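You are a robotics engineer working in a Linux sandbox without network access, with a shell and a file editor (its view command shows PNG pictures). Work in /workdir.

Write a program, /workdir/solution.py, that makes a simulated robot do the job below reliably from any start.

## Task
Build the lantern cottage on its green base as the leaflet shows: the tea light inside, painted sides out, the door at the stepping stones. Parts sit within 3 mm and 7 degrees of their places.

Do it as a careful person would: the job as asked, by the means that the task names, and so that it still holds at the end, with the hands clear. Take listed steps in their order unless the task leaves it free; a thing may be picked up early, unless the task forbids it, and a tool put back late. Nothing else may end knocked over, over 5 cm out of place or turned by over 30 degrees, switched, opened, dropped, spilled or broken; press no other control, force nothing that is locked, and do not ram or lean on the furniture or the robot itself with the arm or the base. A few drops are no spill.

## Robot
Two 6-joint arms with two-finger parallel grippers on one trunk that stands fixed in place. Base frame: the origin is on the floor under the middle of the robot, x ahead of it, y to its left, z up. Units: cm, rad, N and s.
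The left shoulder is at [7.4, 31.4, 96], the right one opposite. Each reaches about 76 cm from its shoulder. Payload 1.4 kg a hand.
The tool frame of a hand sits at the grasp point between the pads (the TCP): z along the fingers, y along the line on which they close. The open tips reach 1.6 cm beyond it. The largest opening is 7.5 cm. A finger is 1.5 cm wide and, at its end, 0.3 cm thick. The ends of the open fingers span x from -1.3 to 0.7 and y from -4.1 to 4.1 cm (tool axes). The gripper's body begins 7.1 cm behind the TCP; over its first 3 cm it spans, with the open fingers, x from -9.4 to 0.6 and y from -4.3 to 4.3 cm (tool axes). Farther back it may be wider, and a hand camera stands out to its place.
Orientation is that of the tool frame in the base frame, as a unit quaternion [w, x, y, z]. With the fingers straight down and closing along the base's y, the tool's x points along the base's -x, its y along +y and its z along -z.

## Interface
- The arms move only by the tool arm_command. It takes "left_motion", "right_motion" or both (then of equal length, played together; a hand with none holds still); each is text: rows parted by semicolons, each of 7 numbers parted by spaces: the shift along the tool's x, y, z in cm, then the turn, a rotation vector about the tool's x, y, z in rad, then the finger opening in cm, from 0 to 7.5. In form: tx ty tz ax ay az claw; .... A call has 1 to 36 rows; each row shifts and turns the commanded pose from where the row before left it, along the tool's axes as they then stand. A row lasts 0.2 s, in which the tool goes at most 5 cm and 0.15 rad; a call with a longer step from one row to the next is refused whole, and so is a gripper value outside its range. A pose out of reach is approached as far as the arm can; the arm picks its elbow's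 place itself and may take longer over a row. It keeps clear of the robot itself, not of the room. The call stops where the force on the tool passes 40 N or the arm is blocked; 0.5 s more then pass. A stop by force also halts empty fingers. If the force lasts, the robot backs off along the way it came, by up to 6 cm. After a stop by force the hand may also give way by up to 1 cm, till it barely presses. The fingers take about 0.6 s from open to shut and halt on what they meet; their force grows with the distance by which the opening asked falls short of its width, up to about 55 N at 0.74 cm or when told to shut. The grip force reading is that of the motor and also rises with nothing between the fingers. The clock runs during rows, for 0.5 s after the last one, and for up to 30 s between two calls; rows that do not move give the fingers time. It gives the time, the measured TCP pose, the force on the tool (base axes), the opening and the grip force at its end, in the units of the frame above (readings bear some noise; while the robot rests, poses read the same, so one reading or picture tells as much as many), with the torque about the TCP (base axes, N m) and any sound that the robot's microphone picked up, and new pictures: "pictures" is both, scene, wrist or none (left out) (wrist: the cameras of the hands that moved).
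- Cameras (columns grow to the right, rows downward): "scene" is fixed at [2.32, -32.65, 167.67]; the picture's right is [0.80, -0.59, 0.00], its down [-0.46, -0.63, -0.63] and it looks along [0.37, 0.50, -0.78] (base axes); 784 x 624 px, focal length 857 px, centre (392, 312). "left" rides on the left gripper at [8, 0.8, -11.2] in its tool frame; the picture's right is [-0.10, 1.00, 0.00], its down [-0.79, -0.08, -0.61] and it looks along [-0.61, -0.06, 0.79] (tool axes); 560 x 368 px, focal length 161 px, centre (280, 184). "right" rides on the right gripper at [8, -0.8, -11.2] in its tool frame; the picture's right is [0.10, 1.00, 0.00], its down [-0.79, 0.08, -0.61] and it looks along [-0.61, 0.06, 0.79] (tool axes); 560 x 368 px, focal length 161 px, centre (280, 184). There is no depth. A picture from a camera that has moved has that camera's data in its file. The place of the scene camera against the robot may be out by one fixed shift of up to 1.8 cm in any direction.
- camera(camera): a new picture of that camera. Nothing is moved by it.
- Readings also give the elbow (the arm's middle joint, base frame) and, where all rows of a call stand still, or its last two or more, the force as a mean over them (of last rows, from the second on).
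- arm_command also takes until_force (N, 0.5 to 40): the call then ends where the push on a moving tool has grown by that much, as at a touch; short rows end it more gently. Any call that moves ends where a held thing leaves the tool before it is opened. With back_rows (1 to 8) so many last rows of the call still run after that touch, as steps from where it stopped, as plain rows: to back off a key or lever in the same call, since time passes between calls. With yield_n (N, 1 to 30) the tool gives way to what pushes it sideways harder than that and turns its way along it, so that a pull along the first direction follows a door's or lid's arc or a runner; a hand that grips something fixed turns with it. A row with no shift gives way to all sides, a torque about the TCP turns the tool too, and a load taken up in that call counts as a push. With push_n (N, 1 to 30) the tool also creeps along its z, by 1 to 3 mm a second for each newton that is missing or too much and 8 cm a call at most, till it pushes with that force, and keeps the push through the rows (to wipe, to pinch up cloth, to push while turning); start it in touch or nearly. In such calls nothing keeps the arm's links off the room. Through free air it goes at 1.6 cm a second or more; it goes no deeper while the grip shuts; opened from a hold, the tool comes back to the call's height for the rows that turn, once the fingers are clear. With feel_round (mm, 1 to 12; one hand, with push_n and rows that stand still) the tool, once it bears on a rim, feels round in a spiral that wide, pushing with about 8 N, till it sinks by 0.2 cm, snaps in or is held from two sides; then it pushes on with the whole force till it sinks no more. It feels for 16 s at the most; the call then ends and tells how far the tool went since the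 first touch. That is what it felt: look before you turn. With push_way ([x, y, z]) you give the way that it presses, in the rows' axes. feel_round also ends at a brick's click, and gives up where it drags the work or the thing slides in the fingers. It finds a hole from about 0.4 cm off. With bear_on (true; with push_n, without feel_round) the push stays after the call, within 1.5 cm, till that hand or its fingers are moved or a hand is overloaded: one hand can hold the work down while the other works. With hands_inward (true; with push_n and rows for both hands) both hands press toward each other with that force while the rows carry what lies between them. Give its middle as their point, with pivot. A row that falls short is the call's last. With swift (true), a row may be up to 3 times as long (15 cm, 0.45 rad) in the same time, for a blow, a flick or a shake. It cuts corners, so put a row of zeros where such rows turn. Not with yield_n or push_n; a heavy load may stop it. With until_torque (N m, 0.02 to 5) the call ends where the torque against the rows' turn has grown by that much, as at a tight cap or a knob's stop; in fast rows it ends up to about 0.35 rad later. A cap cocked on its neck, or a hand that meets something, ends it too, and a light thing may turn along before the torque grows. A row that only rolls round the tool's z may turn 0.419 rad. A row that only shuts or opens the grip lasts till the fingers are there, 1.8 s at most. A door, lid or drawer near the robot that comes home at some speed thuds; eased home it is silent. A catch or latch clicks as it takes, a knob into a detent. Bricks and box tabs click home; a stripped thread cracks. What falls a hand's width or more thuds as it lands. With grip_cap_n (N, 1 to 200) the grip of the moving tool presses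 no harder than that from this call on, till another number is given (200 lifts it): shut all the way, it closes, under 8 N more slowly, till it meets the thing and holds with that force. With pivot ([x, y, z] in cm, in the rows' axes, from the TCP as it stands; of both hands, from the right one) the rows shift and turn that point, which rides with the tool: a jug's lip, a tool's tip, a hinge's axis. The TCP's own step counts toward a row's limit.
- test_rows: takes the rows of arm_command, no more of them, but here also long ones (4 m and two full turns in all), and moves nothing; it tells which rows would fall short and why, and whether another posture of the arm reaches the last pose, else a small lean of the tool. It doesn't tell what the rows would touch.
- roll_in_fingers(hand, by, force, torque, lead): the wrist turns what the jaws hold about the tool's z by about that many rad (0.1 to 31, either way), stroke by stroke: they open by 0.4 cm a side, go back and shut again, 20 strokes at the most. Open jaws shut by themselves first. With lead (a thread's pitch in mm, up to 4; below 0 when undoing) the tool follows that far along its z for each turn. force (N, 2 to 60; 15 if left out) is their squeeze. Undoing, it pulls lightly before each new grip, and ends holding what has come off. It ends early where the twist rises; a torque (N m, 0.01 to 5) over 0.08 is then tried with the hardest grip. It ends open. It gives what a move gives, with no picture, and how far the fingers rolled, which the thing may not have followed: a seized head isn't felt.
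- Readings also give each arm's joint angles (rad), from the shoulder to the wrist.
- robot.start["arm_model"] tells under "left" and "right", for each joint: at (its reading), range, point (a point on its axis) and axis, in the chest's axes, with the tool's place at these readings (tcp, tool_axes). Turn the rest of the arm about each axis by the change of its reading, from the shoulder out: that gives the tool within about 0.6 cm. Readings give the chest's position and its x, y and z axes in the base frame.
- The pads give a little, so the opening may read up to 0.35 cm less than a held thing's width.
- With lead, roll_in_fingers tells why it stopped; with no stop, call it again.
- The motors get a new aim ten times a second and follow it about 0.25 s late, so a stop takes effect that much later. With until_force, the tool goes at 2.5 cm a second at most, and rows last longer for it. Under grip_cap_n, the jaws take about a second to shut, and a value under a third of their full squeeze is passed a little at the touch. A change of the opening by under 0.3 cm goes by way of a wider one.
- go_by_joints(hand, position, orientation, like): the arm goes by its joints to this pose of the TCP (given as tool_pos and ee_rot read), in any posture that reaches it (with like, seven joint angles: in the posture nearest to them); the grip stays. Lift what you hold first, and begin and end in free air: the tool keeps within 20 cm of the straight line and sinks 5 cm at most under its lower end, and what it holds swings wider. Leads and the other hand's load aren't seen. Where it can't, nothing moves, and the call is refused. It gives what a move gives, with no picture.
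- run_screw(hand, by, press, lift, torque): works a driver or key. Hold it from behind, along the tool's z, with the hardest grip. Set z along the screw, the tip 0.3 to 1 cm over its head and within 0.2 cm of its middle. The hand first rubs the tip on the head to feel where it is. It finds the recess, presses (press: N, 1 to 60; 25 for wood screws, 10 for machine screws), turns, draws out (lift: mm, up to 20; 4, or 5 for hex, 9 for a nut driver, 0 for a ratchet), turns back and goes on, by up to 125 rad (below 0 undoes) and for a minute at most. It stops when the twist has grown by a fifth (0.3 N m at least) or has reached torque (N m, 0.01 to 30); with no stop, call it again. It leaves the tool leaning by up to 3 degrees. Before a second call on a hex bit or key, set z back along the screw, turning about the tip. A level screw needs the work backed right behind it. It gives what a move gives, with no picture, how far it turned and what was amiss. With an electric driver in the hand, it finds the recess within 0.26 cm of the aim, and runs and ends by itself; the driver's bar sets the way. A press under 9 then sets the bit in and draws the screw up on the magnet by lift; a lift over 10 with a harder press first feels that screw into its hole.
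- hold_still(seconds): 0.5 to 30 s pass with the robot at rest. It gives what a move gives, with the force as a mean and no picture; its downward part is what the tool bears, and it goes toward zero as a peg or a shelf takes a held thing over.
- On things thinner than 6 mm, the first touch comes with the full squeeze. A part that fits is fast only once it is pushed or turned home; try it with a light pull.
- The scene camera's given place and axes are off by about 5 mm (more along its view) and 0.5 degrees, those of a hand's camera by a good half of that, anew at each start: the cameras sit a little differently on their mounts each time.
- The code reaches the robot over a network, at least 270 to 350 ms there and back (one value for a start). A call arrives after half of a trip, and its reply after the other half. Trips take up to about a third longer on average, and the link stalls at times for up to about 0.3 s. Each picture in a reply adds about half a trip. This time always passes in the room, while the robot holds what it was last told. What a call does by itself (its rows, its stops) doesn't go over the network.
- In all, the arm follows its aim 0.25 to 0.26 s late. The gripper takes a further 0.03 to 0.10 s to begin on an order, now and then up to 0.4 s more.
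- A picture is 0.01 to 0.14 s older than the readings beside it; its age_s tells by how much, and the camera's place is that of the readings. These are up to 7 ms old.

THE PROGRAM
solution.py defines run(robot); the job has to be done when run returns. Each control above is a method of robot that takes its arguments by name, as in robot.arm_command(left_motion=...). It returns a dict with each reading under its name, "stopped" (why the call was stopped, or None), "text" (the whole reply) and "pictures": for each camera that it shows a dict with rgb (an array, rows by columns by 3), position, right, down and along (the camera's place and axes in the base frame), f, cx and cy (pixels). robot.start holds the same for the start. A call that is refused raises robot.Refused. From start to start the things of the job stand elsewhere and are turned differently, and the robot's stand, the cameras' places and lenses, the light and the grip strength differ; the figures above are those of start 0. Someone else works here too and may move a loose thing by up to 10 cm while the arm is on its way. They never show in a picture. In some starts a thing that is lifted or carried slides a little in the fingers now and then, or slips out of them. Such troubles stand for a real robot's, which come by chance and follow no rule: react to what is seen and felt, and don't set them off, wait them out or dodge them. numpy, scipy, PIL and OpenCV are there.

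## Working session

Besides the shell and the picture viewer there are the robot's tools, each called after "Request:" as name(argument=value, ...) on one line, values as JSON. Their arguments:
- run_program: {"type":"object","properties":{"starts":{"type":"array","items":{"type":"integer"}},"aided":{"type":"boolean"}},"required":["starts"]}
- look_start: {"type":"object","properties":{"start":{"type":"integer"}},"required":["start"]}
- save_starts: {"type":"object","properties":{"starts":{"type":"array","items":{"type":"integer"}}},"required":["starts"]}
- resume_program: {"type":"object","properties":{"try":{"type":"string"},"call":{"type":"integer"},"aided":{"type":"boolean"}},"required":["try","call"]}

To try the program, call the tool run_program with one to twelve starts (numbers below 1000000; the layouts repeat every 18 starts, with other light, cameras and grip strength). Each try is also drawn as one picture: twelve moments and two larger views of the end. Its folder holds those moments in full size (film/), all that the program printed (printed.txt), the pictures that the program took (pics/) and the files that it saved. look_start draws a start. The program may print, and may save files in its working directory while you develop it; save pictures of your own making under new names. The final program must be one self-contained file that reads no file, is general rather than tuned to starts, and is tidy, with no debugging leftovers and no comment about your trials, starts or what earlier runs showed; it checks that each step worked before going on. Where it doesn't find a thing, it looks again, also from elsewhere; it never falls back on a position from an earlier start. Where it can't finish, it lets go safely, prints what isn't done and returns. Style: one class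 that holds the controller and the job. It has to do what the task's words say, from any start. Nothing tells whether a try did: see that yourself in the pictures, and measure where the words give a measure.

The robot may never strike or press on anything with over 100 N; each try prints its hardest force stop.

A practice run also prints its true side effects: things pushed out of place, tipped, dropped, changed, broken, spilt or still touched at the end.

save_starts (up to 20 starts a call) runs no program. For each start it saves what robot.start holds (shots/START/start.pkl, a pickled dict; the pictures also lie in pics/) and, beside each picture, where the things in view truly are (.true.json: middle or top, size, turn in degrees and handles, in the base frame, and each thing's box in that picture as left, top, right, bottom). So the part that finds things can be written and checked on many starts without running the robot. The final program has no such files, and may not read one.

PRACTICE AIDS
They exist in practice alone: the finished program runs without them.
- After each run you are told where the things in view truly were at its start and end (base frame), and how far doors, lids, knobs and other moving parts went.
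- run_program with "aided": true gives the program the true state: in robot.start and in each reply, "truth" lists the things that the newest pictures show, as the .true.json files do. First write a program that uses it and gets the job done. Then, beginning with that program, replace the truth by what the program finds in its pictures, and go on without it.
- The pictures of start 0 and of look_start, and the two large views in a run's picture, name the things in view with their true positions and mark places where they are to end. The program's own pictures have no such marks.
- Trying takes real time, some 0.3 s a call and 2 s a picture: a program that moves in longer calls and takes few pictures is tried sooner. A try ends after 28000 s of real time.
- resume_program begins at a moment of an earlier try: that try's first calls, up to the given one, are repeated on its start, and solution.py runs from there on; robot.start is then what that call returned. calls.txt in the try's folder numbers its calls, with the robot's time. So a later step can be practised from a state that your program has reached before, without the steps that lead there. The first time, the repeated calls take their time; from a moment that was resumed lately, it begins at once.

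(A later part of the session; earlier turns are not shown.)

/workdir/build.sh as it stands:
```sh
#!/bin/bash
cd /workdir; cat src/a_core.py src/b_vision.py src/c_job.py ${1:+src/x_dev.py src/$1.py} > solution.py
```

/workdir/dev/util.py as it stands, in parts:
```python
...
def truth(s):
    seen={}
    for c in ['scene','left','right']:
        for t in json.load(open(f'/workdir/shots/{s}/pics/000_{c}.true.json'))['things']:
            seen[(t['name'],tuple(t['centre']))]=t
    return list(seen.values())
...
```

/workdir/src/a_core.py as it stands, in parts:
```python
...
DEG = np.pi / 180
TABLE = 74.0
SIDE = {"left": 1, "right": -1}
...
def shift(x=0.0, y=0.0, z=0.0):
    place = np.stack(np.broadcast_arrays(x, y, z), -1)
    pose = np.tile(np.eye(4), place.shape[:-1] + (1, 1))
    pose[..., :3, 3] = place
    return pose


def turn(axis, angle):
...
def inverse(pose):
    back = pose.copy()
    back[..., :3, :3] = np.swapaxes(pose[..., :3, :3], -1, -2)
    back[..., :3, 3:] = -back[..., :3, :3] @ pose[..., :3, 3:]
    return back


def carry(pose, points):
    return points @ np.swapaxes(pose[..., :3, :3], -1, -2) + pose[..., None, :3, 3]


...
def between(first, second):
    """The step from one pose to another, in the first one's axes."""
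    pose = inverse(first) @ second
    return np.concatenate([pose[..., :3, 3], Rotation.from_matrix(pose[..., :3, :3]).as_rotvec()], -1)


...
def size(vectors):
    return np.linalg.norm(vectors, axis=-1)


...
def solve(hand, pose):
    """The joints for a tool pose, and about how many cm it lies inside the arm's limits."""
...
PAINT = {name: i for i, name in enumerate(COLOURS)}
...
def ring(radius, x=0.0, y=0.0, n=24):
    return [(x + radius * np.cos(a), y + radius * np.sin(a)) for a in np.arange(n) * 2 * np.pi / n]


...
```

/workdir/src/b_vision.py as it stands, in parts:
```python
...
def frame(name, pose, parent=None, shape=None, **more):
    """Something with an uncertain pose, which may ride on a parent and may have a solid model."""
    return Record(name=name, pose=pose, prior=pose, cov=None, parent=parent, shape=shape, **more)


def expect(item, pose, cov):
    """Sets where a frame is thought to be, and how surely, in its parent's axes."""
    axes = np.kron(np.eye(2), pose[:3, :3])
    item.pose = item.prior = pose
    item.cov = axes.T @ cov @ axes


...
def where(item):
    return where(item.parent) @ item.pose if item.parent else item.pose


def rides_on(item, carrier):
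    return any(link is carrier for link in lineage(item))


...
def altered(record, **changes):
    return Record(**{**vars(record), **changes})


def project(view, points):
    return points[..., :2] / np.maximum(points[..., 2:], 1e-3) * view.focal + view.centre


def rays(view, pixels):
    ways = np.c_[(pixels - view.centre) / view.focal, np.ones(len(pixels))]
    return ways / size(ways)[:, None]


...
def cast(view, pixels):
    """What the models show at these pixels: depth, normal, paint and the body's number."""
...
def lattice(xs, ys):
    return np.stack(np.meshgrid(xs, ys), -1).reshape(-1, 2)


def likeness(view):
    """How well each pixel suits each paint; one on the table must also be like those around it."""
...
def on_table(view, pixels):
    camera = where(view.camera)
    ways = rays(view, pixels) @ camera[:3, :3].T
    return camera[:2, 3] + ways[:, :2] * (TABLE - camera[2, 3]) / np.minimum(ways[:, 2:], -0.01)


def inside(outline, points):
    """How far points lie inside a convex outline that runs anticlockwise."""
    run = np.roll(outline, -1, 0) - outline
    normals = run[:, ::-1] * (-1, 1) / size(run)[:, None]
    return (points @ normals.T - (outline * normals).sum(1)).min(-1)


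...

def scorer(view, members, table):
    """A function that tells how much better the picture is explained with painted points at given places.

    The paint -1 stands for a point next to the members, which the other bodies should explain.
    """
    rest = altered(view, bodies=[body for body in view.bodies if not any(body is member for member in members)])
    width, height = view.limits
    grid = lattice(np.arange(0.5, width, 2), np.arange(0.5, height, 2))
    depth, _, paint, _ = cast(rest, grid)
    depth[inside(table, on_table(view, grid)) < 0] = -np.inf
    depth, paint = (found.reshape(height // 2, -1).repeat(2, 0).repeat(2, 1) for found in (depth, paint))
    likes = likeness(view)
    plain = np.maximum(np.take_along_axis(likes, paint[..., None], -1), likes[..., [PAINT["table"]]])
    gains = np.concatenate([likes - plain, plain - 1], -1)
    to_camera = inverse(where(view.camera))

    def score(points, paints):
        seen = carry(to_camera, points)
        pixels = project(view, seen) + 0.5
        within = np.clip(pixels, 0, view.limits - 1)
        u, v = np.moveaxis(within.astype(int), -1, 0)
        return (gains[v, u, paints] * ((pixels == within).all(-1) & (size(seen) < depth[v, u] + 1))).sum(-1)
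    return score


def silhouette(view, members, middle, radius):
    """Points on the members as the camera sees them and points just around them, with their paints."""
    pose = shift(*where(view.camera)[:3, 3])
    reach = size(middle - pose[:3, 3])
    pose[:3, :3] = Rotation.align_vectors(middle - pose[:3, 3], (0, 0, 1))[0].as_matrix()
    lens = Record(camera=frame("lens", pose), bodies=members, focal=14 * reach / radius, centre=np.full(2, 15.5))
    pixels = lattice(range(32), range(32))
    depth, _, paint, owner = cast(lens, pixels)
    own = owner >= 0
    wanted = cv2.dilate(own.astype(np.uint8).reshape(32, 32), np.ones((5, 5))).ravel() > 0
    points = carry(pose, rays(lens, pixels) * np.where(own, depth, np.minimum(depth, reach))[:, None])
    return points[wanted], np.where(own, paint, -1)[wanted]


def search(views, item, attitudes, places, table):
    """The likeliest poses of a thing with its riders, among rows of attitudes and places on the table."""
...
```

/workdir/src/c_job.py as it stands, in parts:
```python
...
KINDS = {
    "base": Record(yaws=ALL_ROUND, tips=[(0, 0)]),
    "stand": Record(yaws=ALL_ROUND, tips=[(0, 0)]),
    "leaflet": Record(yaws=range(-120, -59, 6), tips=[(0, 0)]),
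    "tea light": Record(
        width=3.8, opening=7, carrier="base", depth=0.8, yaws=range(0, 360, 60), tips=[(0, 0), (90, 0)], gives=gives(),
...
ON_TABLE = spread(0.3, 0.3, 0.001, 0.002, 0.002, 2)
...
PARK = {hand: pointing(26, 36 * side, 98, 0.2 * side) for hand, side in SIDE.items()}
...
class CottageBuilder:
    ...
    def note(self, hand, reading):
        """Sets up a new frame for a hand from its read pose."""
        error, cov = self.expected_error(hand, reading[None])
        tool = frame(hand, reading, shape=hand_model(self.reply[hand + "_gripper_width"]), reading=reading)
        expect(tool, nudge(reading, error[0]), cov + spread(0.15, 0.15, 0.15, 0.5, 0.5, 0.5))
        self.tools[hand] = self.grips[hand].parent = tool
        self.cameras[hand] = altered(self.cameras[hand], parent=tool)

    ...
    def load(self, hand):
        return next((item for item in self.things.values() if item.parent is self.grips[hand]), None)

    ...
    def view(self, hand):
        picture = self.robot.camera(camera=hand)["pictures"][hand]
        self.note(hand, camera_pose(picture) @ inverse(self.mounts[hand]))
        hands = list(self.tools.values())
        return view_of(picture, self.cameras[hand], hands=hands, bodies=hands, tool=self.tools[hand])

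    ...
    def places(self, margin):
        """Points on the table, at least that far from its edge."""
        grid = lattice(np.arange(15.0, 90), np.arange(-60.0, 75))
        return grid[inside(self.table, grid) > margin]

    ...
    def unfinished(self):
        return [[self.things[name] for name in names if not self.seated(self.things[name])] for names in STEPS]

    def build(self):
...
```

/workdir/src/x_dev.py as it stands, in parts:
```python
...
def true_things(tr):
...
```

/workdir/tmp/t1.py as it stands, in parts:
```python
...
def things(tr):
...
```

View /workdir/tmp/a.png

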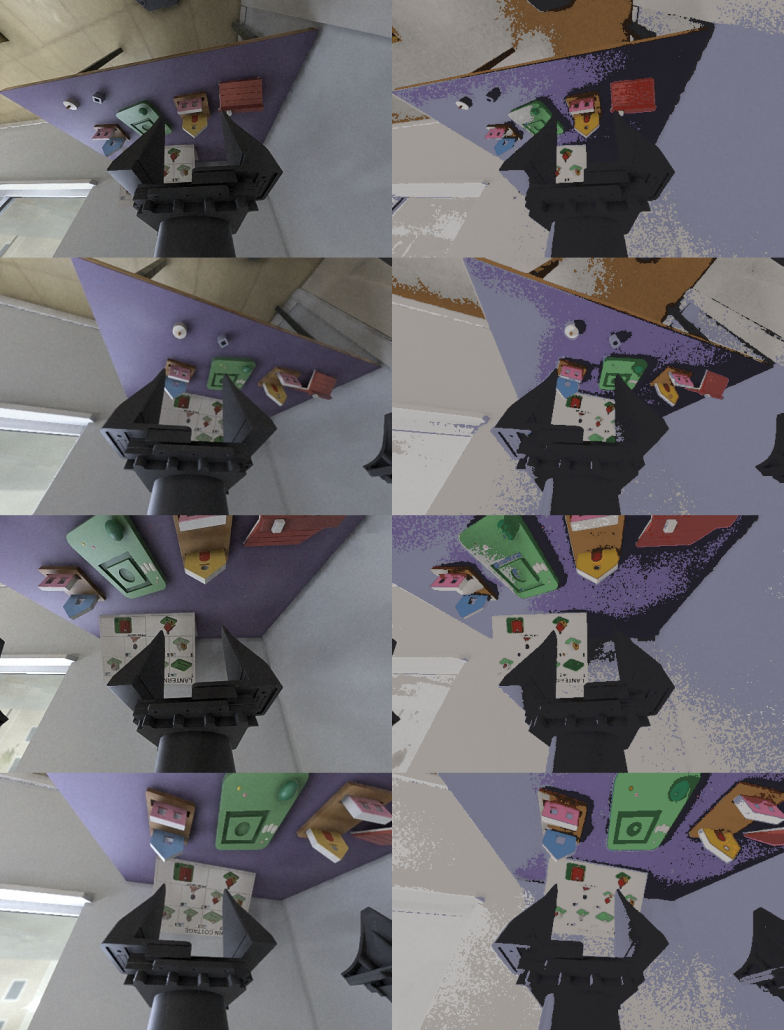

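```bash
cd /workdir; python - <<'E'
p='src/b_vision.py'; s=open(p).read()
a=s.index("def scorer("); 
s=s[:a]+'''def scorer(view, members, table):
    """A function that tells how much better the picture is explained with painted points at given places.

    It also takes points around those, which the other bodies should explain.
    """
    rest = altered(view, bodies=[body for body in view.bodies if not any(body is member for member in members)])
    width, height = view.limits
    grid = lattice(np.arange(0.5, width, 2), np.arange(0.5, height, 2))
    depth, _, paint, _ = cast(rest, grid)
    depth[inside(table, on_table(view, grid)) < 0] = -np.inf
    depth, paint = (found.reshape(height // 2, -1).repeat(2, 0).repeat(2, 1) for found in (depth, paint))
    likes = likeness(view)
    plain = np.maximum(np.take_along_axis(likes, paint[..., None], -1), likes[..., [PAINT["table"]]])
    gains = np.concatenate([likes - plain, plain - 1], -1)
    to_camera = inverse(where(view.camera))

    def gain(points, paints):
        seen = carry(to_camera, points)
        pixels = project(view, seen) + 0.5
        within = np.clip(pixels, 0, view.limits - 1)
        u, v = np.moveaxis(within.astype(int), -1, 0)
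        return gains[v, u, paints] * ((pixels == within).all(-1) & (size(seen) < depth[v, u] + 1))

    def score(moves, points, paints, around):
        return gain(moves[:, None] + points, paints).sum(-1) * (1 + gain(moves[:, None] + around, -1).mean(-1))
    return score


def silhouette(view, members, middle, radius):
    """Points on the members as the camera sees them, their paints, and points just around them."""
    pose = shift(*where(view.camera)[:3, 3])
    reach = size(middle - pose[:3, 3])
    pose[:3, :3] = Rotation.align_vectors(middle - pose[:3, 3], (0, 0, 1))[0].as_matrix()
    lens = Record(camera=frame("lens", pose), bodies=members, focal=14 * reach / radius, centre=np.full(2, 15.5))
    pixels = lattice(range(32), range(32))
    depth, _, paint, owner = cast(lens, pixels)
    own = owner >= 0
    near = cv2.dilate(own.astype(np.uint8).reshape(32, 32), np.ones((5, 5))).ravel() > 0
    points = carry(pose, rays(lens, pixels) * np.where(own, depth, np.minimum(depth, reach))[:, None])
    return points[own], paint[own], points[(near | ~own.any()) & ~own]


def search(views, item, attitudes, places, table):
    """The likeliest poses of a thing with its riders, among rows of attitudes and places on the table."""
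    members = [body for body in views[0].bodies if rides_on(body, item)]
    scores = [scorer(view, members, table) for view in views]
    item.pose = np.eye(4)
    cloud = np.concatenate([carry(where(member), member.shape.outline) for member in members])
    middle = (cloud.min(0) + cloud.max(0)) / 2
    radius = size(cloud - middle).max()
    attitudes = attitudes.copy()
    attitudes[..., :2, 3] -= carry(attitudes, middle[None])[..., 0, :2]
    spots, promise = np.pad(places, ((0, 0), (0, 1))), np.zeros(len(places))
    around = np.array([(x, y, TABLE) for x, y in ring(1.2 * radius + 1)])
    for member, score in product(members, scores):
        shape = member.shape
        core = carry(attitudes.reshape(-1, 4, 4) @ where(member), 0.75 * shape.outline + 0.25 * shape.middle)
        core = np.random.default_rng(0).choice(core.reshape(-1, 3), 32)
        promise += np.maximum(score(spots, core, shape.solids[0].paints[-2], around),
                              0.6 * score(spots, core, PAINT["white"], around))
    moves = np.pad(lattice(range(-4, 5), range(-4, 5)), ((0, 0), (0, 1))) * max(radius / 11, 0.3)
    large, found = radius > 4, []
    for _ in range(3 if large else 12):
        spot = spots[promise.argmax()]
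        promise[size(spots - spot) < 0.5 * radius + 1.5] = -np.inf
        for row in attitudes:
            totals = []
            for attitude in row:
                item.pose = shift(*spot) @ attitude
                centre = carry(item.pose, middle[None])[0]
                totals.append(sum(score(moves, *silhouette(view, members, centre, radius)) for view, score in zip(views, scores)))
            best = np.max(totals, 1)
            peaks = [i for i in np.argsort(-best) if not large or best[i] >= max(best[i - 1], best[(i + 1) % len(best)])]
            found += [(best[i], shift(*(spot + moves[totals[i].argmax()])) @ row[i]) for i in peaks[:3]]
    return [pose for _, pose in sorted(found, key=lambda entry: -entry[0])[:5 if large else 9]]
'''
open(p,'w').write(s)
E
(python tmp/s2.py runs/008_start{1,2,3,4,5,6,7,8,9,10,11} > tmp/o1.txt 2>&1 &  python tmp/s2.py runs/009_start{12,13,14,15,16,18,19,21,22,24,27} > tmp/o2.txt 2>&1; wait); grep -hv '^  look' tmp/o1.txt tmp/o2.txt | grep -E 'LOST|<<<|rror'; tail -1 tmp/o1.txt
```

```text
_start4 base 0.1 0 | leafle 0.2 0 | window 0.2 0 | first  0.2 0 | door g 0.2 0 | second 0.2 0 | roof 0.2 0 | tea li 0.2 0 | chimne 0.2 -8  <<<< table [ 31. -38.] [93. 58.] 29s
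_start5 base 0.7 0 | leafle 0.9 1 | window 0.7 0 | first  0.7 0 | door g 0.6 0 | second 0.6 0 | roof 0.6 0 | tea li 0.7 0 | chimne 0.7 6  <<<< table [ 26. -27.] [88. 66.] 28s
start18 base 0.3 0 | leafle 0.5 0 | window 0.1 0 | first  0.1 0 | door g 0.4 0 | second 0.4 -1 | roof 0.6 0 | tea li 0.1 0 | chimne 0.1 -6  <<<< table [ 31. -28.] [92. 69.] 32s
start27 base 0.2 0 | leafle 0.2 0 | window 0.2 0 | first  0.2 0 | door g 0.0 0 | second 0.1 0 | roof 0.1 0 | tea light LOST | chimne 0.3 -1 table [ 31. -41.] [92. 54.] 28s
start11 base 0.2 0 | leafle 0.2 0 | window 0.2 0 | first  0.2 0 | door g 0.2 0 | second 0.3 0 | roof 0.3 0 | tea li 0.3 0 | chimne 0.2 0 table [ 21. -28.] [83. 68.] 28s
```

```bash
cd /workdir; cat > tmp/p3.py <<'E'
# offline: plans and routes for all layouts from truth, with a kinematic fake robot
import sys
for f in ('a_core','b_vision','c_job','x_dev'): exec(compile(open(f'/workdir/src/{f}.py').read(),f'/workdir/src/{f}.py','exec'))
sys.path.insert(0,'/workdir/dev'); import util
TABLES={}
def world(s):
    tr=util.truth(s)+util.truth(s+18)+util.truth(s+36); return {k:v[0] for k,v in true_things([t for t in tr if 'yaw' in t and 'foot_top_z' in t]).items()}
class Sim(CottageBuilder):
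    rows=0
    def play(s,hand,commands):
        commands=np.array(commands); s.rows+=len(commands)
        sl=solve(hand,commands)[1].min()
        if sl<.3: print('      slack %.1f'%sl,sys._getframe(1).f_code.co_name,sys._getframe(2).f_code.co_name)
        s.command[hand]=commands[-1]; s.reply=dict(s.reply); w=s.opening[hand]
        s.reply[hand+'_gripper_width']=w if w else s.want
        s.note(hand,commands[-1])
    def glide(s,hand,goals,pace=.6,lag=None): super().glide(hand,goals,pace,np.zeros(6))
    def look(s,hand,wanted=None): pass
    def pick(s,part,plan): s.want=KINDS[part.kind].width; super().pick(part,plan)
    def plan(s,part):
        t=time.process_time(); p=super().plan(part)
        if not part.parent or 'grip' not in part.parent.name or p.cost>7:
            print('  ',part.name,p.hand,'%.1f'%p.cost,'way',p.way.index,'give',between(np.eye(4),p.give)[3:]/DEG,'%.1fs'%(time.process_time()-t))
        return p
    def survey(s):
        W=s.W
        for n,it in s.things.items():
            it.lost=False; it.known=True
            if it.parent: continue
            if it.kind=='stand': T=W[n[:-8]]@shift(0,-3.5,-.7)
            else: T=W[n]
            expect(it,T,ON_TABLE)
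        s.table=s.tab
        for h in SIDE: s.command[h]=PARK[h]; s.note(h,PARK[h])
TAB={0:(31,-28,92,69),1:(31,-41,90,53),2:(26,-33,86,63),3:(31,-48,91,48),4:(31,-38,90,57),5:(26,-27,86,65),6:(31,-38,91,59),7:(25,-42,82,54),8:(26,-32,86,64),9:(31,-43,92,54),10:(26,-43,86,53),11:(21,-28,80,66),12:(26,-33,86,63),13:(26,-33,86,63),14:(31,-36,92,61),15:(27,-48,85,46),16:(26,-37,87,59),17:(26,-37,87,59)}
if __name__=='__main__':
  for k in map(int,sys.argv[1:]):
    class R: start=pickle.load(open(f'/workdir/shots/{k}/start.pkl','rb'))
    b=Sim(R); b.W=world(k); x0,y0,x1,y1=TAB[k]; b.tab=np.array([(x0,y0),(x1,y0),(x1,y1),(x0,y1)],float)
    if 'leaflet' not in b.W: b.W['leaflet']=shift(76,b.W['base'][1,3],74)@turn('z',-np.pi/2)
    print('layout',k); t=time.time(); b.build(); print('  left',[p.name for ps in b.unfinished() for p in ps],'rows',b.rows,'%ds'%(time.time()-t))
E
timeout 500 python tmp/p3.py 7 2>&1 | tail -40
```

```text
layout 7
   tea light left 3.1 way 0 give [0. 0. 0.] 0.5s
   window gable right 0.3 way 0 give [0. 0. 0.] 0.5s
   first wall right 4.1 way 9 give [0. 0. 0.] 0.3s
   second wall left 0.7 way 6 give [0. 0. 0.] 0.3s
   first wall right 5.8 way None give [0. 0. 0.] 1.6s
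   first wall right 0.8 way 0 give [0. 0. 0.] 0.1s
   door gable left 4.3 way 3 give [5. 0. 0.] 0.2s
   roof left 0.2 way 0 give [0. 0. 0.] 0.1s
   chimney right 0.6 way 7 give [0. 0. 0.] 0.5s
  left [] rows 935 8s
```

```bash
cd /workdir; (timeout 550 python tmp/p3.py 0 1 2 3 4 5 6 8 > tmp/o1.txt 2>&1 & timeout 550 python tmp/p3.py 9 10 11 12 13 14 15 16 17 > tmp/o2.txt 2>&1; wait); cat tmp/o1.txt tmp/o2.txt | sed 's/give \[0. 0. 0.\]//; s/ [0-9.]*s$//' | awk '/^layout/{printf "\n%s:", $0; next} {gsub(/^ +/,""); printf " | %s", $0}' | sed 's/window gable/WG/g; s/door gable/DG/g; s/first wall/W1/g; s/second wall/W2/g; s/tea light/TL/g; s/ left/ L/g; s/ right/ R/g; s/way None/TABLE/g; s/ way [0-9]*//g'
```

```text
layout 0: | TL L 3.0  | WG R 1.6 give [5. 0. 0.] | W1 L 1.6 give [5. 0. 0.] | W2 L 0.0  | W1 R 5.1 TABLE  | W1 L 0.0  | DG L 0.9 give [5. 0. 0.] | roof L 5.0 TABLE  | roof L 0.0  | chimney R 4.7 give [ 0.  0. 12.] | L [] rows 973
layout 1: | TL L 3.2  | WG R 12.1 TABLE give [10.  0.  0.] | WG R 7.6 TABLE  | WG R 2.6  | W1 R 3.1  | W2 L 0.5  | W1 R 5.8 TABLE  | W1 L 0.5  | DG L 3.0 give [5. 0. 0.] | roof L 0.5  | chimney L 2.1  | L [] rows 949
layout 2: | TL L 2.9  | WG L 2.6 give [5. 0. 0.] | W1 L 0.6  | W2 L 0.3  | W1 L 1.5 give [5. 0. 0.] | DG L 0.7  | roof L 0.5  | chimney R 1.4  | L [] rows 751
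layout 3: | TL R 3.2  | WG R 6.6 give [10.  0.  0.] | W1 R 1.8  | W2 L 1.4  | W1 R 8.8 TABLE  | W1 R 8.7 TABLE  | W1 L 3.7  | DG R 4.4 give [5. 0. 0.] | roof L 6.3 TABLE  | roof L 1.2  | chimney R 0.8  | L [] rows 982
layout 4: | TL R 8.3 TABLE  | TL R 8.2 TABLE  | TL L 3.1  | WG R 9.1 TABLE  | WG R 9.0 TABLE  | WG L 4.0  | W1 R 3.4  | W2 L 0.5  | W1 R 3.4  | DG L 1.0 give [5. 0. 0.] | roof L 10.5 give [ 2.36 17.9  14.88] | chimney R 6.6 TABLE  | chimney L 0.7  | L [] rows 1140
layout 5: | TL L 3.1  | WG R 1.2  | W1 L 6.6 give [14.  0.  0.] | W2 L 0.0  | W1 L 6.6 give [14.  0.  0.] | DG L 0.8  | roof L 5.0 TABLE  | roof L 0.0  | chimney R 1.3  | L [] rows 861
layout 6: | TL L 3.1  | WG R 6.8 give [5. 0. 0.] | W1 R 1.0  | W2 L 0.5  | W1 R 10.8 TABLE  | W1 R 10.5 TABLE  | W1 R 5.5  | DG L 1.2 give [5. 0. 0.] | roof L 4.7  | chimney R 6.3 TABLE  | chimney L 0.7  | L [] rows 1062
layout 8: | TL L 2.9  | WG L 2.6 give [5. 0. 0.] | W1 L 2.7 give [5. 0. 0.] | W2 L 0.7  | W1 R 5.5 TABLE  | W1 L 0.5  | DG L 3.2 give [10.  0.  0.] | roof L 0.2  | chimney L 115.7 give [  0.   0. -12.] | the chimney is out of reach | chimney L 115.7 give [  0.   0. -12.] | the chimney is out of reach | chimney L 115.7 give [  0.   0. -12.] | the chimney is out of reach | chimney L 115.7 give [  0.   0. -12.] | the chimney is out of reach | chimney L 115.7 give [  0.   0. -12.] | the chimney is out of reach | chimney L 115.7 give [  0.   0. -12.] | the chimney is out of reach | chimney L 115.7 give [  0.   0. -12.] | the chimney is out of reach | chimney L 115.7 give [  0.   0. -12.] | the chimney is out of reach | chimney L 115.7 give [  0.   0. -12.] | the chimney is out of reach | chimney L 115.7 give [  0.   0. -12.] | the chimney is out of reach | chimney L 115.7 give [  0.   0. -12.] | the chimney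 is out of reach | chimney L 115.7 give [  0.   0. -12.] | the chimney is out of reach | chimney L 115.7 give [  0.   0. -12.] | the chimney is out of reach | chimney L 115.7 give [  0.   0. -12.] | the chimney is out of reach | chimney L 115.7 give [  0.   0. -12.] | the chimney is out of reach | chimney L 115.7 give [  0.   0. -12.] | the chimney is out of reach | chimney L 115.7 give [  0.   0. -12.] | the chimney is out of reach | chimney L 115.7 give [  0.   0. -12.] | the chimney is out of reach | chimney L 115.7 give [  0.   0. -12.] | the chimney is out of reach | chimney L 115.7 give [  0.   0. -12.] | the chimney is out of reach | chimney L 115.7 give [  0.   0. -12.] | the chimney is out of reach | chimney L 115.7 give [  0.   0. -12.] | the chimney is out of reach | chimney L 115.7 give [  0.   0. -12.] | the chimney is out of reach | chimney L 115.7 give [  0.   0. -12.] | the chimney is out of reach | chimney L 115.7 give [  0.   0. -12.] | the chimney is out of reach | chimney L 115.7 give [  0.   0. -12.] | the chimney is out of reach | chimney L 115.7 give [  0.   0. -12.] | the chimney is out of reach | chimney L 115.7 give [  0.   0. -12.] | the chimney is out of reach | chimney L 115.7 give [  0.   0. -12.] | the chimney is out of reach | chimney L 115.7 give [  0.   0. -12.] | the chimney is out of reach | chimney L 115.7 give [  0.   0. -12.] | the chimney is out of reach | L ['chimney'] rows 768
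layout 9: | TL R 3.1  | WG R 10.3 TABLE give [5. 0. 0.] | WG R 9.0 TABLE  | WG L 4.0  | W1 R 0.8  | W2 L 0.5  | W1 R 1.1  | DG L 2.2 give [5. 0. 0.] | roof L 2.1 give [ 0.  0. 15.] | chimney L 1.7  | L [] rows 826
layout 10: | TL R 2.9  | WG R 0.6  | W1 R 0.4  | W2 L 0.4  | W2 L 0.4  | DG L 3.5 give [5. 0. 0.] | roof L 5.2 TABLE  | roof L 0.2  | chimney R 1.2 give [ 0.  0. 12.] | L [] rows 886
layout 11: | TL L 2.9  | WG R 5.7 TABLE  | WG L 0.2  | W1 L 0.5  | W2 L 0.5  | W2 L 0.5  | DG L 0.2  | roof L 0.0  | chimney L 0.5  | L [] rows 777
layout 12: | TL L 3.1  | WG L 2.3  | W1 L 1.0  | W2 L 0.2  | W1 L 1.0  | DG L 0.8 give [5. 0. 0.] | roof L 0.0  | chimney L 0.5  | L [] rows 736
layout 13: | TL L 3.1  | WG R 11.0 TABLE give [5. 0. 0.] | WG R 8.2 TABLE  | WG L 3.2  | W1 L 4.1  | W2 L 0.5  | W1 L 4.1  | DG L 1.1 give [5. 0. 0.] | roof L 0.2  | chimney L 0.7  | L [] rows 845
layout 14: | TL R 4.5  | WG R 6.0 TABLE  | WG R 0.5  | W1 R 3.7  | W2 L 0.6  | W1 R 7.5 TABLE  | W1 R 7.5 TABLE  | W1 L 2.5  | DG L 0.0  | roof L 0.7  | chimney L 0.7  | L [] rows 908
layout 15: | TL R 2.9  | WG R 0.8 give [5. 0. 0.] | W1 R 0.0  | W2 L 4.0  | W2 L 4.0  | DG L 7.6 TABLE  | DG R 0.0  | roof R 2.6 give [  0.   0. -15.] | chimney R 0.4  | L [] rows 814
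layout 16: | TL L 2.9  | WG R 5.0  | W1 R 0.5  | W2 L 0.0  | W1 R 5.5 TABLE  | W1 R 0.5  | DG L 0.7 give [5. 0. 0.] | roof L 1.2  | chimney L 0.7  | L [] rows 895
layout 17: | TL L 2.9  | WG R 2.4 give [5. 0. 0.] | W1 L 4.7 give [5. 0. 0.] | W2 L 0.5  | W1 L 4.7 give [5. 0. 0.] | DG L 4.1 give [10.  0.  0.] | roof L 2.0  | chimney L 0.7  | L [] rows 743
```

```bash
cd /workdir; ./build.sh e5; python -c "import ast;ast.parse(open('solution.py').read())"
```

```text
(no output)
```

Request:
run_program(starts=[12,2,7], aided=true)

```text
start 12: the program ran to its end; ended at 677 s after 324 calls; force stops 0; side effects: lc chimney is still touched; picture: runs/010_start12/film.png
truly, at the start (base frame, cm): cottage base middle [43.5, 14.9, 76.1], turned 178.0 degrees; door gable middle [55.8, 35.4, 80.0], turned -70.0 degrees; cottage wall middle [49.2, 33.0, 77.7], turned -70.0 degrees; window gable middle [54.0, -11.5, 80.0], turned -83.0 degrees; cottage wall middle [47.1, -12.4, 77.7], turned -83.0 degrees; cottage roof middle [44.5, 52.9, 78.5], turned -105.0 degrees; chimney middle [34.9, 1.3, 75.4], turned 60.0 degrees; electric tea light middle [39.1, -8.6, 75.8], turned 16.0 degrees; door lever middle [8.9, 67.2, 102.1], turned to -0.0 degrees (shut 0.0, open 40.0); slotted stand middle [50.5, -12.0, 74.8], turned -83.0 degrees; slotted stand middle [52.5, 34.2, 74.8], turned -70.0 degrees
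truly, at the end (base frame, cm): cottage base middle [43.5, 14.9, 76.1], turned 178.0 degrees; door gable middle [45.6, 17.9, 80.5], turned 178.0 degrees; cottage wall middle [49.3, 13.4, 78.2], turned 88.0 degrees; window gable middle [45.4, 9.1, 80.5], turned -2.0 degrees; cottage wall middle [41.7, 13.6, 78.2], turned -92.0 degrees; cottage roof middle [45.5, 13.7, 84.3], turned 178.0 degrees; chimney middle [25.5, 36.0, 96.9], turned 102.0 degrees; electric tea light middle [45.5, 13.5, 77.0], turned 42.0 degrees; slotted stand middle [52.1, 34.1, 74.8], turned -70.0 degrees; slotted stand middle [49.9, -11.8, 74.8], turned -83.0 degrees
truly, parts that move: door lever turns from 0 (shut) to 40 (open) degrees: -0 at the start, -0 to -0 on the way, -0 at the end
let 88 0.56, first wall 89 0.51, door gable 43 0.63, chimney 64 0.91  2.4s
   width 2.21
 plan second wall left 268.5 way None give [-14.   0.   0.] grasp [0.  0.  4.9] [-0.77  0.   -0.64] 0.8s
the second wall is out of reach
 plan second wall left 268.5 way None give [-14.   0.   0.] grasp [0.  0.  4.9] [-0.77  0.   -0.64] 0.8s
the second wall is out of reach
 plan second wall left 268.5 way None give [-14.   0.   0.] grasp [0.  0.  4.9] [-0.77  0.   -0.64] 0.8s
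the second wall is out of reach
 plan second wall left 268.5 way None give [-14.   0.   0.] grasp [0.  0.  4.9] [-0.77  0.   -0.64] 0.8s
the second wall is out of reach
 plan second wall left 268.5 way None give [-14.   0.   0.] grasp [0.  0.  4.9] [-0.77  0.   -0.64] 0.8s
the second wall is out of reach
 plan second wall left 268.5 way None give [-14.   0.   0.] grasp [0.  0.  4.9] [-0.77  0.   -0.64] 0.7s
the second wall is out of reach
 plan second wall left 268.5 way None give [-14.   0.   0.] grasp [0.  0.  4.9] [-0.77  0.   -0.64] 0.8s
the second wall is out of reach
 plan second wall left 268.5 way None give [-14.   0.   0.] grasp [0.  0.  4.9] [-0.77  0.   -0.64] 0.8s
the second wall is out of reach
 plan second wall left 268.5 way None give [-14.   0.   0.] grasp [0.  0.  4.9] [-0.77  0.   -0.64] 0.8s
the second wall is out of reach
 plan second wall left 268.5 way None give [-14.   0.   0.] grasp [0.  0.  4.9] [-0.77  0.   -0.64] 0.8s
the second wall is out of reach
 plan second wall left 268.5 way None give [-14.   0.   0.] grasp [0.  0.  4.9] [-0.77  0.   -0.64] 0.7s
the second wall is out of reach
 plan second wall left 268.5 way None give [-14.   0.   0.] grasp [0.  0.  4.9] [-0.77  0.   -0.64] 0.8s
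the second wall is out of reach
 plan second wall left 268.5 way None give [-14.   0.   0.] grasp [0.  0.  4.9] [-0.77  0.   -0.64] 0.8s
the second wall is out of reach
 plan second wall left 268.5 way None give [-14.   0.   0.] grasp [0.  0.  4.9] [-0.77  0.   -0.64] 0.8s
the second wall is out of reach
 plan second wall left 268.5 way None give [-14.   0.   0.] grasp [0.  0.  4.9] [-0.77  0.   -0.64] 0.8s
the second wall is out of reach
 plan second wall left 268.5 way None give [-14.   0.   0.] grasp [0.  0.  4.9] [-0.77  0.   -0.64] 0.8s
the second wall is out of reach
 plan second wall left 268.5 way None give [-14.   0.   0.] grasp [0.  0.  4.9] [-0.77  0.   -0.64] 0.8s
the second wall is out of reach
DONE [[], [], ['second wall'], ['door gable'], [], ['chimney']]
wall 1238 cpu 165

start 2: the program ran to its end; ended at 1247 s after 308 calls; force stops 0; side effects: lc back is still touched; picture: runs/010_start2/film.png
truly, at the start (base frame, cm): cottage base middle [44.1, 12.8, 76.1], turned 178.0 degrees; door gable middle [55.6, 32.7, 80.0], turned -99.0 degrees; cottage wall middle [48.7, 33.7, 77.7], turned -99.0 degrees; window gable middle [56.6, -3.3, 80.0], turned -90.0 degrees; cottage wall middle [49.6, -3.2, 77.7], turned -90.0 degrees; cottage roof middle [36.6, 51.1, 78.5], turned -146.0 degrees; chimney middle [50.5, -17.9, 75.4], turned -142.0 degrees; electric tea light middle [40.0, -1.7, 75.8], turned 161.0 degrees; slotted stand middle [52.1, 33.2, 74.8], turned -99.0 degrees; slotted stand middle [53.1, -3.3, 74.8], turned -90.0 degrees
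truly, at the end (base frame, cm): cottage base middle [44.1, 12.8, 76.1], turned 178.0 degrees; door gable middle [55.6, 32.7, 80.0], turned -99.0 degrees; cottage wall middle [48.7, 33.7, 77.7], turned -99.0 degrees; window gable middle [24.6, 35.1, 97.9], turned 13.0 degrees; cottage wall middle [49.4, -3.4, 77.7], turned -87.0 degrees; cottage roof middle [36.6, 51.1, 78.5], turned -146.0 degrees; chimney middle [50.5, -17.9, 75.4], turned -142.0 degrees; electric tea light middle [46.2, 11.6, 77.0], turned -140.0 degrees; slotted stand middle [52.1, 33.2, 74.8], turned -99.0 degrees
ed [-6.42 14.07 0.26 -1.70 1.44 -13.02]
   find chimney (13,) {} merit 8 at [ 50.35 -18.36  73.97] moved [0.11 0.14 -0.03 -0.47 -0.41 -3.85]
  look 101 c289 t1205 surp [0.19 -0.21 -0.45 0.81 -0.34 -0.74] grip [-0.17 -0.01 -0.02 -0.17 -0.76 0.18] rel [0.36 -1.69 3.73 5.77 -2.98 -0.74] leaflet 195 0.64, window gable 108 0.74  2.8s
  look 102 c291 t1210 surp [-0.04 -0.03 -0.04 0.03 -0.02 -0.07] grip [-0.17 0.01 -0.02 0.03 -0.77 0.01] rel [-0.09 -0.65 2.05 4.55 -2.49 -0.33] window gable 114 0.70  0.4s
  look 103 c293 t1212 surp [-0.01 -0.01 0.04 -0.10 -0.11 -0.09] grip [-0.16 -0.01 -0.04 -0.03 -0.68 -0.02] rel [0.22 0.08 1.43 3.69 -3.46 0.17] leaflet 188 0.63, window gable 113 0.71  0.6s
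  look 104 c295 t1215 surp [-0.06 -0.04 -0.04 -0.00 -0.11 -0.09] grip [-0.16 -0.01 -0.05 -0.05 -0.66 0.00] rel [0.30 0.22 1.38 3.84 -3.49 0.24] leaflet 182 0.65, window gable 112 0.68  0.5s
  look 105 c297 t1221 surp [0.01 0.05 0.08 0.09 -0.13 0.08] grip [-0.16 -0.01 -0.05 -0.06 -0.70 -0.02] rel [0.77 -0.03 0.63 -0.03 -2.30 0.56] leaflet 178 0.64, window gable 101 0.67  0.4s
   gap 0.81 0.77 lag [-0.10 0.05 -0.69 -0.20 0.89 -0.48] F [-0.3, -1.5, -0.4]
   TRUTH [([46.5, 7.1, 81.1], -1.0, 3, [75.6, 86.6])]
RESULT window gable held 
   TRUTH [([46.1, 7.4, 83.6], -1.0, 1, [78.2, 88.9])]
 plan window gable left 0.0 way 3 give [0. 0. 0.] grasp [-0.04  0.01  7.04] [ 0.86 -0.   -0.51] 0.0s
PLACE window gable left way 3 c298
  look 106 c300 t1227 surp [0.01 -0.02 -0.06 -0.01 0.11 0.19] grip [-0.17 0.01 -0.04 0.24 -0.68 -0.18] rel [-0.21 1.76 3.93 -3.55 -2.08 -0.45] leaflet 202 0.64, window gable 115 0.76  0.3s
  look 107 c302 t1229 surp [0.08 0.14 -0.06 0.02 0.19 0.28] grip [-0.15 0.01 -0.05 0.17 -0.57 -0.15] rel [-0.21 1.23 1.63 -2.93 -1.47 -0.16] leaflet 187 0.64, window gable 112 0.78  0.3s
  look 108 c304 t1231 surp [0.04 -0.02 -0.01 0.01 0.04 -0.05] grip [-0.16 -0.00 -0.05 -0.01 -0.67 -0.01] rel [0.49 -0.22 1.66 -3.81 -3.83 0.12] leaflet 188 0.61, window gable 115 0.76  0.3s
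  look 109 c306 t1237 surp [-0.02 0.01 0.09 -0.03 -0.19 -0.04] grip [-0.16 -0.01 -0.05 -0.06 -0.74 0.04] rel [1.07 -0.44 1.08 -1.52 -2.77 0.83] leaflet 184 0.63, window gable 116 0.77  0.5s
   gap 1.31 1.16 lag [-0.38 0.09 -1.04 0.65 1.03 -0.46] F [-1.6, 1.8, 3.6]
   TRUTH [([46.7, 6.8, 81.5], -1.0, 4, [76.0, 87.1])]
RESULT window gable held 
   TRUTH [([46.2, 7.1, 84.0], -1.0, 2, [78.6, 89.5])]
DONE [[], ['window gable'], ['first wall', 'second wall'], ['door gable'], ['roof'], ['chimney']]
wall 1400 cpu 244

start 7: the program ran to its end; ended at 297 s after 118 calls; force stops 0; side effects: lc light is still touched; picture: runs/010_start7/film.png
truly, at the start (base frame, cm): cottage base middle [49.2, 4.1, 76.1], turned 91.0 degrees; door gable middle [51.7, 23.2, 80.0], turned -89.0 degrees; cottage wall middle [44.7, 23.1, 77.7], turned -89.0 degrees; window gable middle [54.8, -16.4, 80.0], turned -100.0 degrees; cottage wall middle [47.9, -15.2, 77.7], turned -100.0 degrees; cottage roof middle [37.2, 39.8, 78.5], turned 138.0 degrees; chimney middle [48.9, -30.6, 75.4], turned -91.0 degrees; electric tea light middle [34.4, -9.9, 75.8], turned -36.0 degrees; slotted stand middle [51.3, -15.8, 74.8], turned -100.0 degrees; slotted stand middle [48.2, 23.1, 74.8], turned -89.0 degrees; leaflet middle [71.4, -5.5, 87.3], turned -84.0 degrees
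truly, at the end (base frame, cm): cottage base middle [41.2, 3.8, 76.1], turned 93.0 degrees; door gable middle [51.7, 23.2, 80.0], turned -89.0 degrees; cottage wall middle [44.7, 23.1, 77.7], turned -89.0 degrees; window gable middle [54.6, -16.2, 80.0], turned -100.0 degrees; cottage wall middle [47.7, -15.1, 77.7], turned -100.0 degrees; cottage roof middle [37.2, 39.8, 78.5], turned 138.0 degrees; chimney middle [48.9, -30.6, 75.4], turned -91.0 degrees; electric tea light middle [25.2, -36.1, 97.2], turned -105.0 degrees; door lever middle [8.9, 57.2, 102.1], turned to -0.0 degrees (shut 0.0, open 40.0); slotted stand middle [48.2, 23.1, 74.8], turned -89.0 degrees; slotted stand middle [51.2, -15.7, 74.8], turned -100.0 degrees
truly, parts that move: door lever turns from 0 (shut) to 40 (open) degrees: -0 at the start, -0 to -0 on the way, -0 at the end
is out of reach
 plan tea light right 117.8 way 8 give [0. 0. 0.] grasp [-1.    1.74  1.66] [-0.42  0.73 -0.54] 1.1s
the tea light is out of reach
 plan tea light right 117.8 way 8 give [0. 0. 0.] grasp [-1.    1.74  1.66] [-0.42  0.73 -0.54] 1.3s
the tea light is out of reach
 plan tea light right 117.8 way 8 give [0. 0. 0.] grasp [-1.    1.74  1.66] [-0.42  0.73 -0.54] 1.1s
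the tea light is out of reach
 plan tea light right 117.8 way 8 give [0. 0. 0.] grasp [-1.    1.74  1.66] [-0.42  0.73 -0.54] 1.3s
the tea light is out of reach
 plan tea light right 117.8 way 8 give [0. 0. 0.] grasp [-1.    1.74  1.66] [-0.42  0.73 -0.54] 1.1s
the tea light is out of reach
 plan tea light right 117.8 way 8 give [0. 0. 0.] grasp [-1.    1.74  1.66] [-0.42  0.73 -0.54] 1.2s
the tea light is out of reach
 plan tea light right 117.8 way 8 give [0. 0. 0.] grasp [-1.    1.74  1.66] [-0.42  0.73 -0.54] 1.1s
the tea light is out of reach
 plan tea light right 117.8 way 8 give [0. 0. 0.] grasp [-1.    1.74  1.66] [-0.42  0.73 -0.54] 1.4s
the tea light is out of reach
 plan tea light right 117.8 way 8 give [0. 0. 0.] grasp [-1.    1.74  1.66] [-0.42  0.73 -0.54] 1.2s
the tea light is out of reach
 plan tea light right 117.8 way 8 give [0. 0. 0.] grasp [-1.    1.74  1.66] [-0.42  0.73 -0.54] 1.5s
the tea light is out of reach
 plan tea light right 117.8 way 8 give [0. 0. 0.] grasp [-1.    1.74  1.66] [-0.42  0.73 -0.54] 1.5s
the tea light is out of reach
 plan tea light right 117.8 way 8 give [0. 0. 0.] grasp [-1.    1.74  1.66] [-0.42  0.73 -0.54] 1.3s
the tea light is out of reach
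 plan tea light right 117.8 way 8 give [0. 0. 0.] grasp [-1.    1.74  1.66] [-0.42  0.73 -0.54] 1.4s
the tea light is out of reach
 plan tea light right 117.8 way 8 give [0. 0. 0.] grasp [-1.    1.74  1.66] [-0.42  0.73 -0.54] 1.2s
the tea light is out of reach
 plan tea light right 117.8 way 8 give [0. 0. 0.] grasp [-1.    1.74  1.66] [-0.42  0.73 -0.54] 1.3s
the tea light is out of reach
 plan tea light right 117.8 way 8 give [0. 0. 0.] grasp [-1.    1.74  1.66] [-0.42  0.73 -0.54] 1.2s
the tea light is out of reach
 plan tea light right 117.8 way 8 give [0. 0. 0.] grasp [-1.    1.74  1.66] [-0.42  0.73 -0.54] 1.2s
the tea light is out of reach
 plan tea light right 117.8 way 8 give [0. 0. 0.] grasp [-1.    1.74  1.66] [-0.42  0.73 -0.54] 1.3s
the tea light is out of reach
DONE [['tea light'], ['window gable'], ['first wall', 'second wall'], ['door gable'], ['roof'], ['chimney']]
wall 482 cpu 103
```

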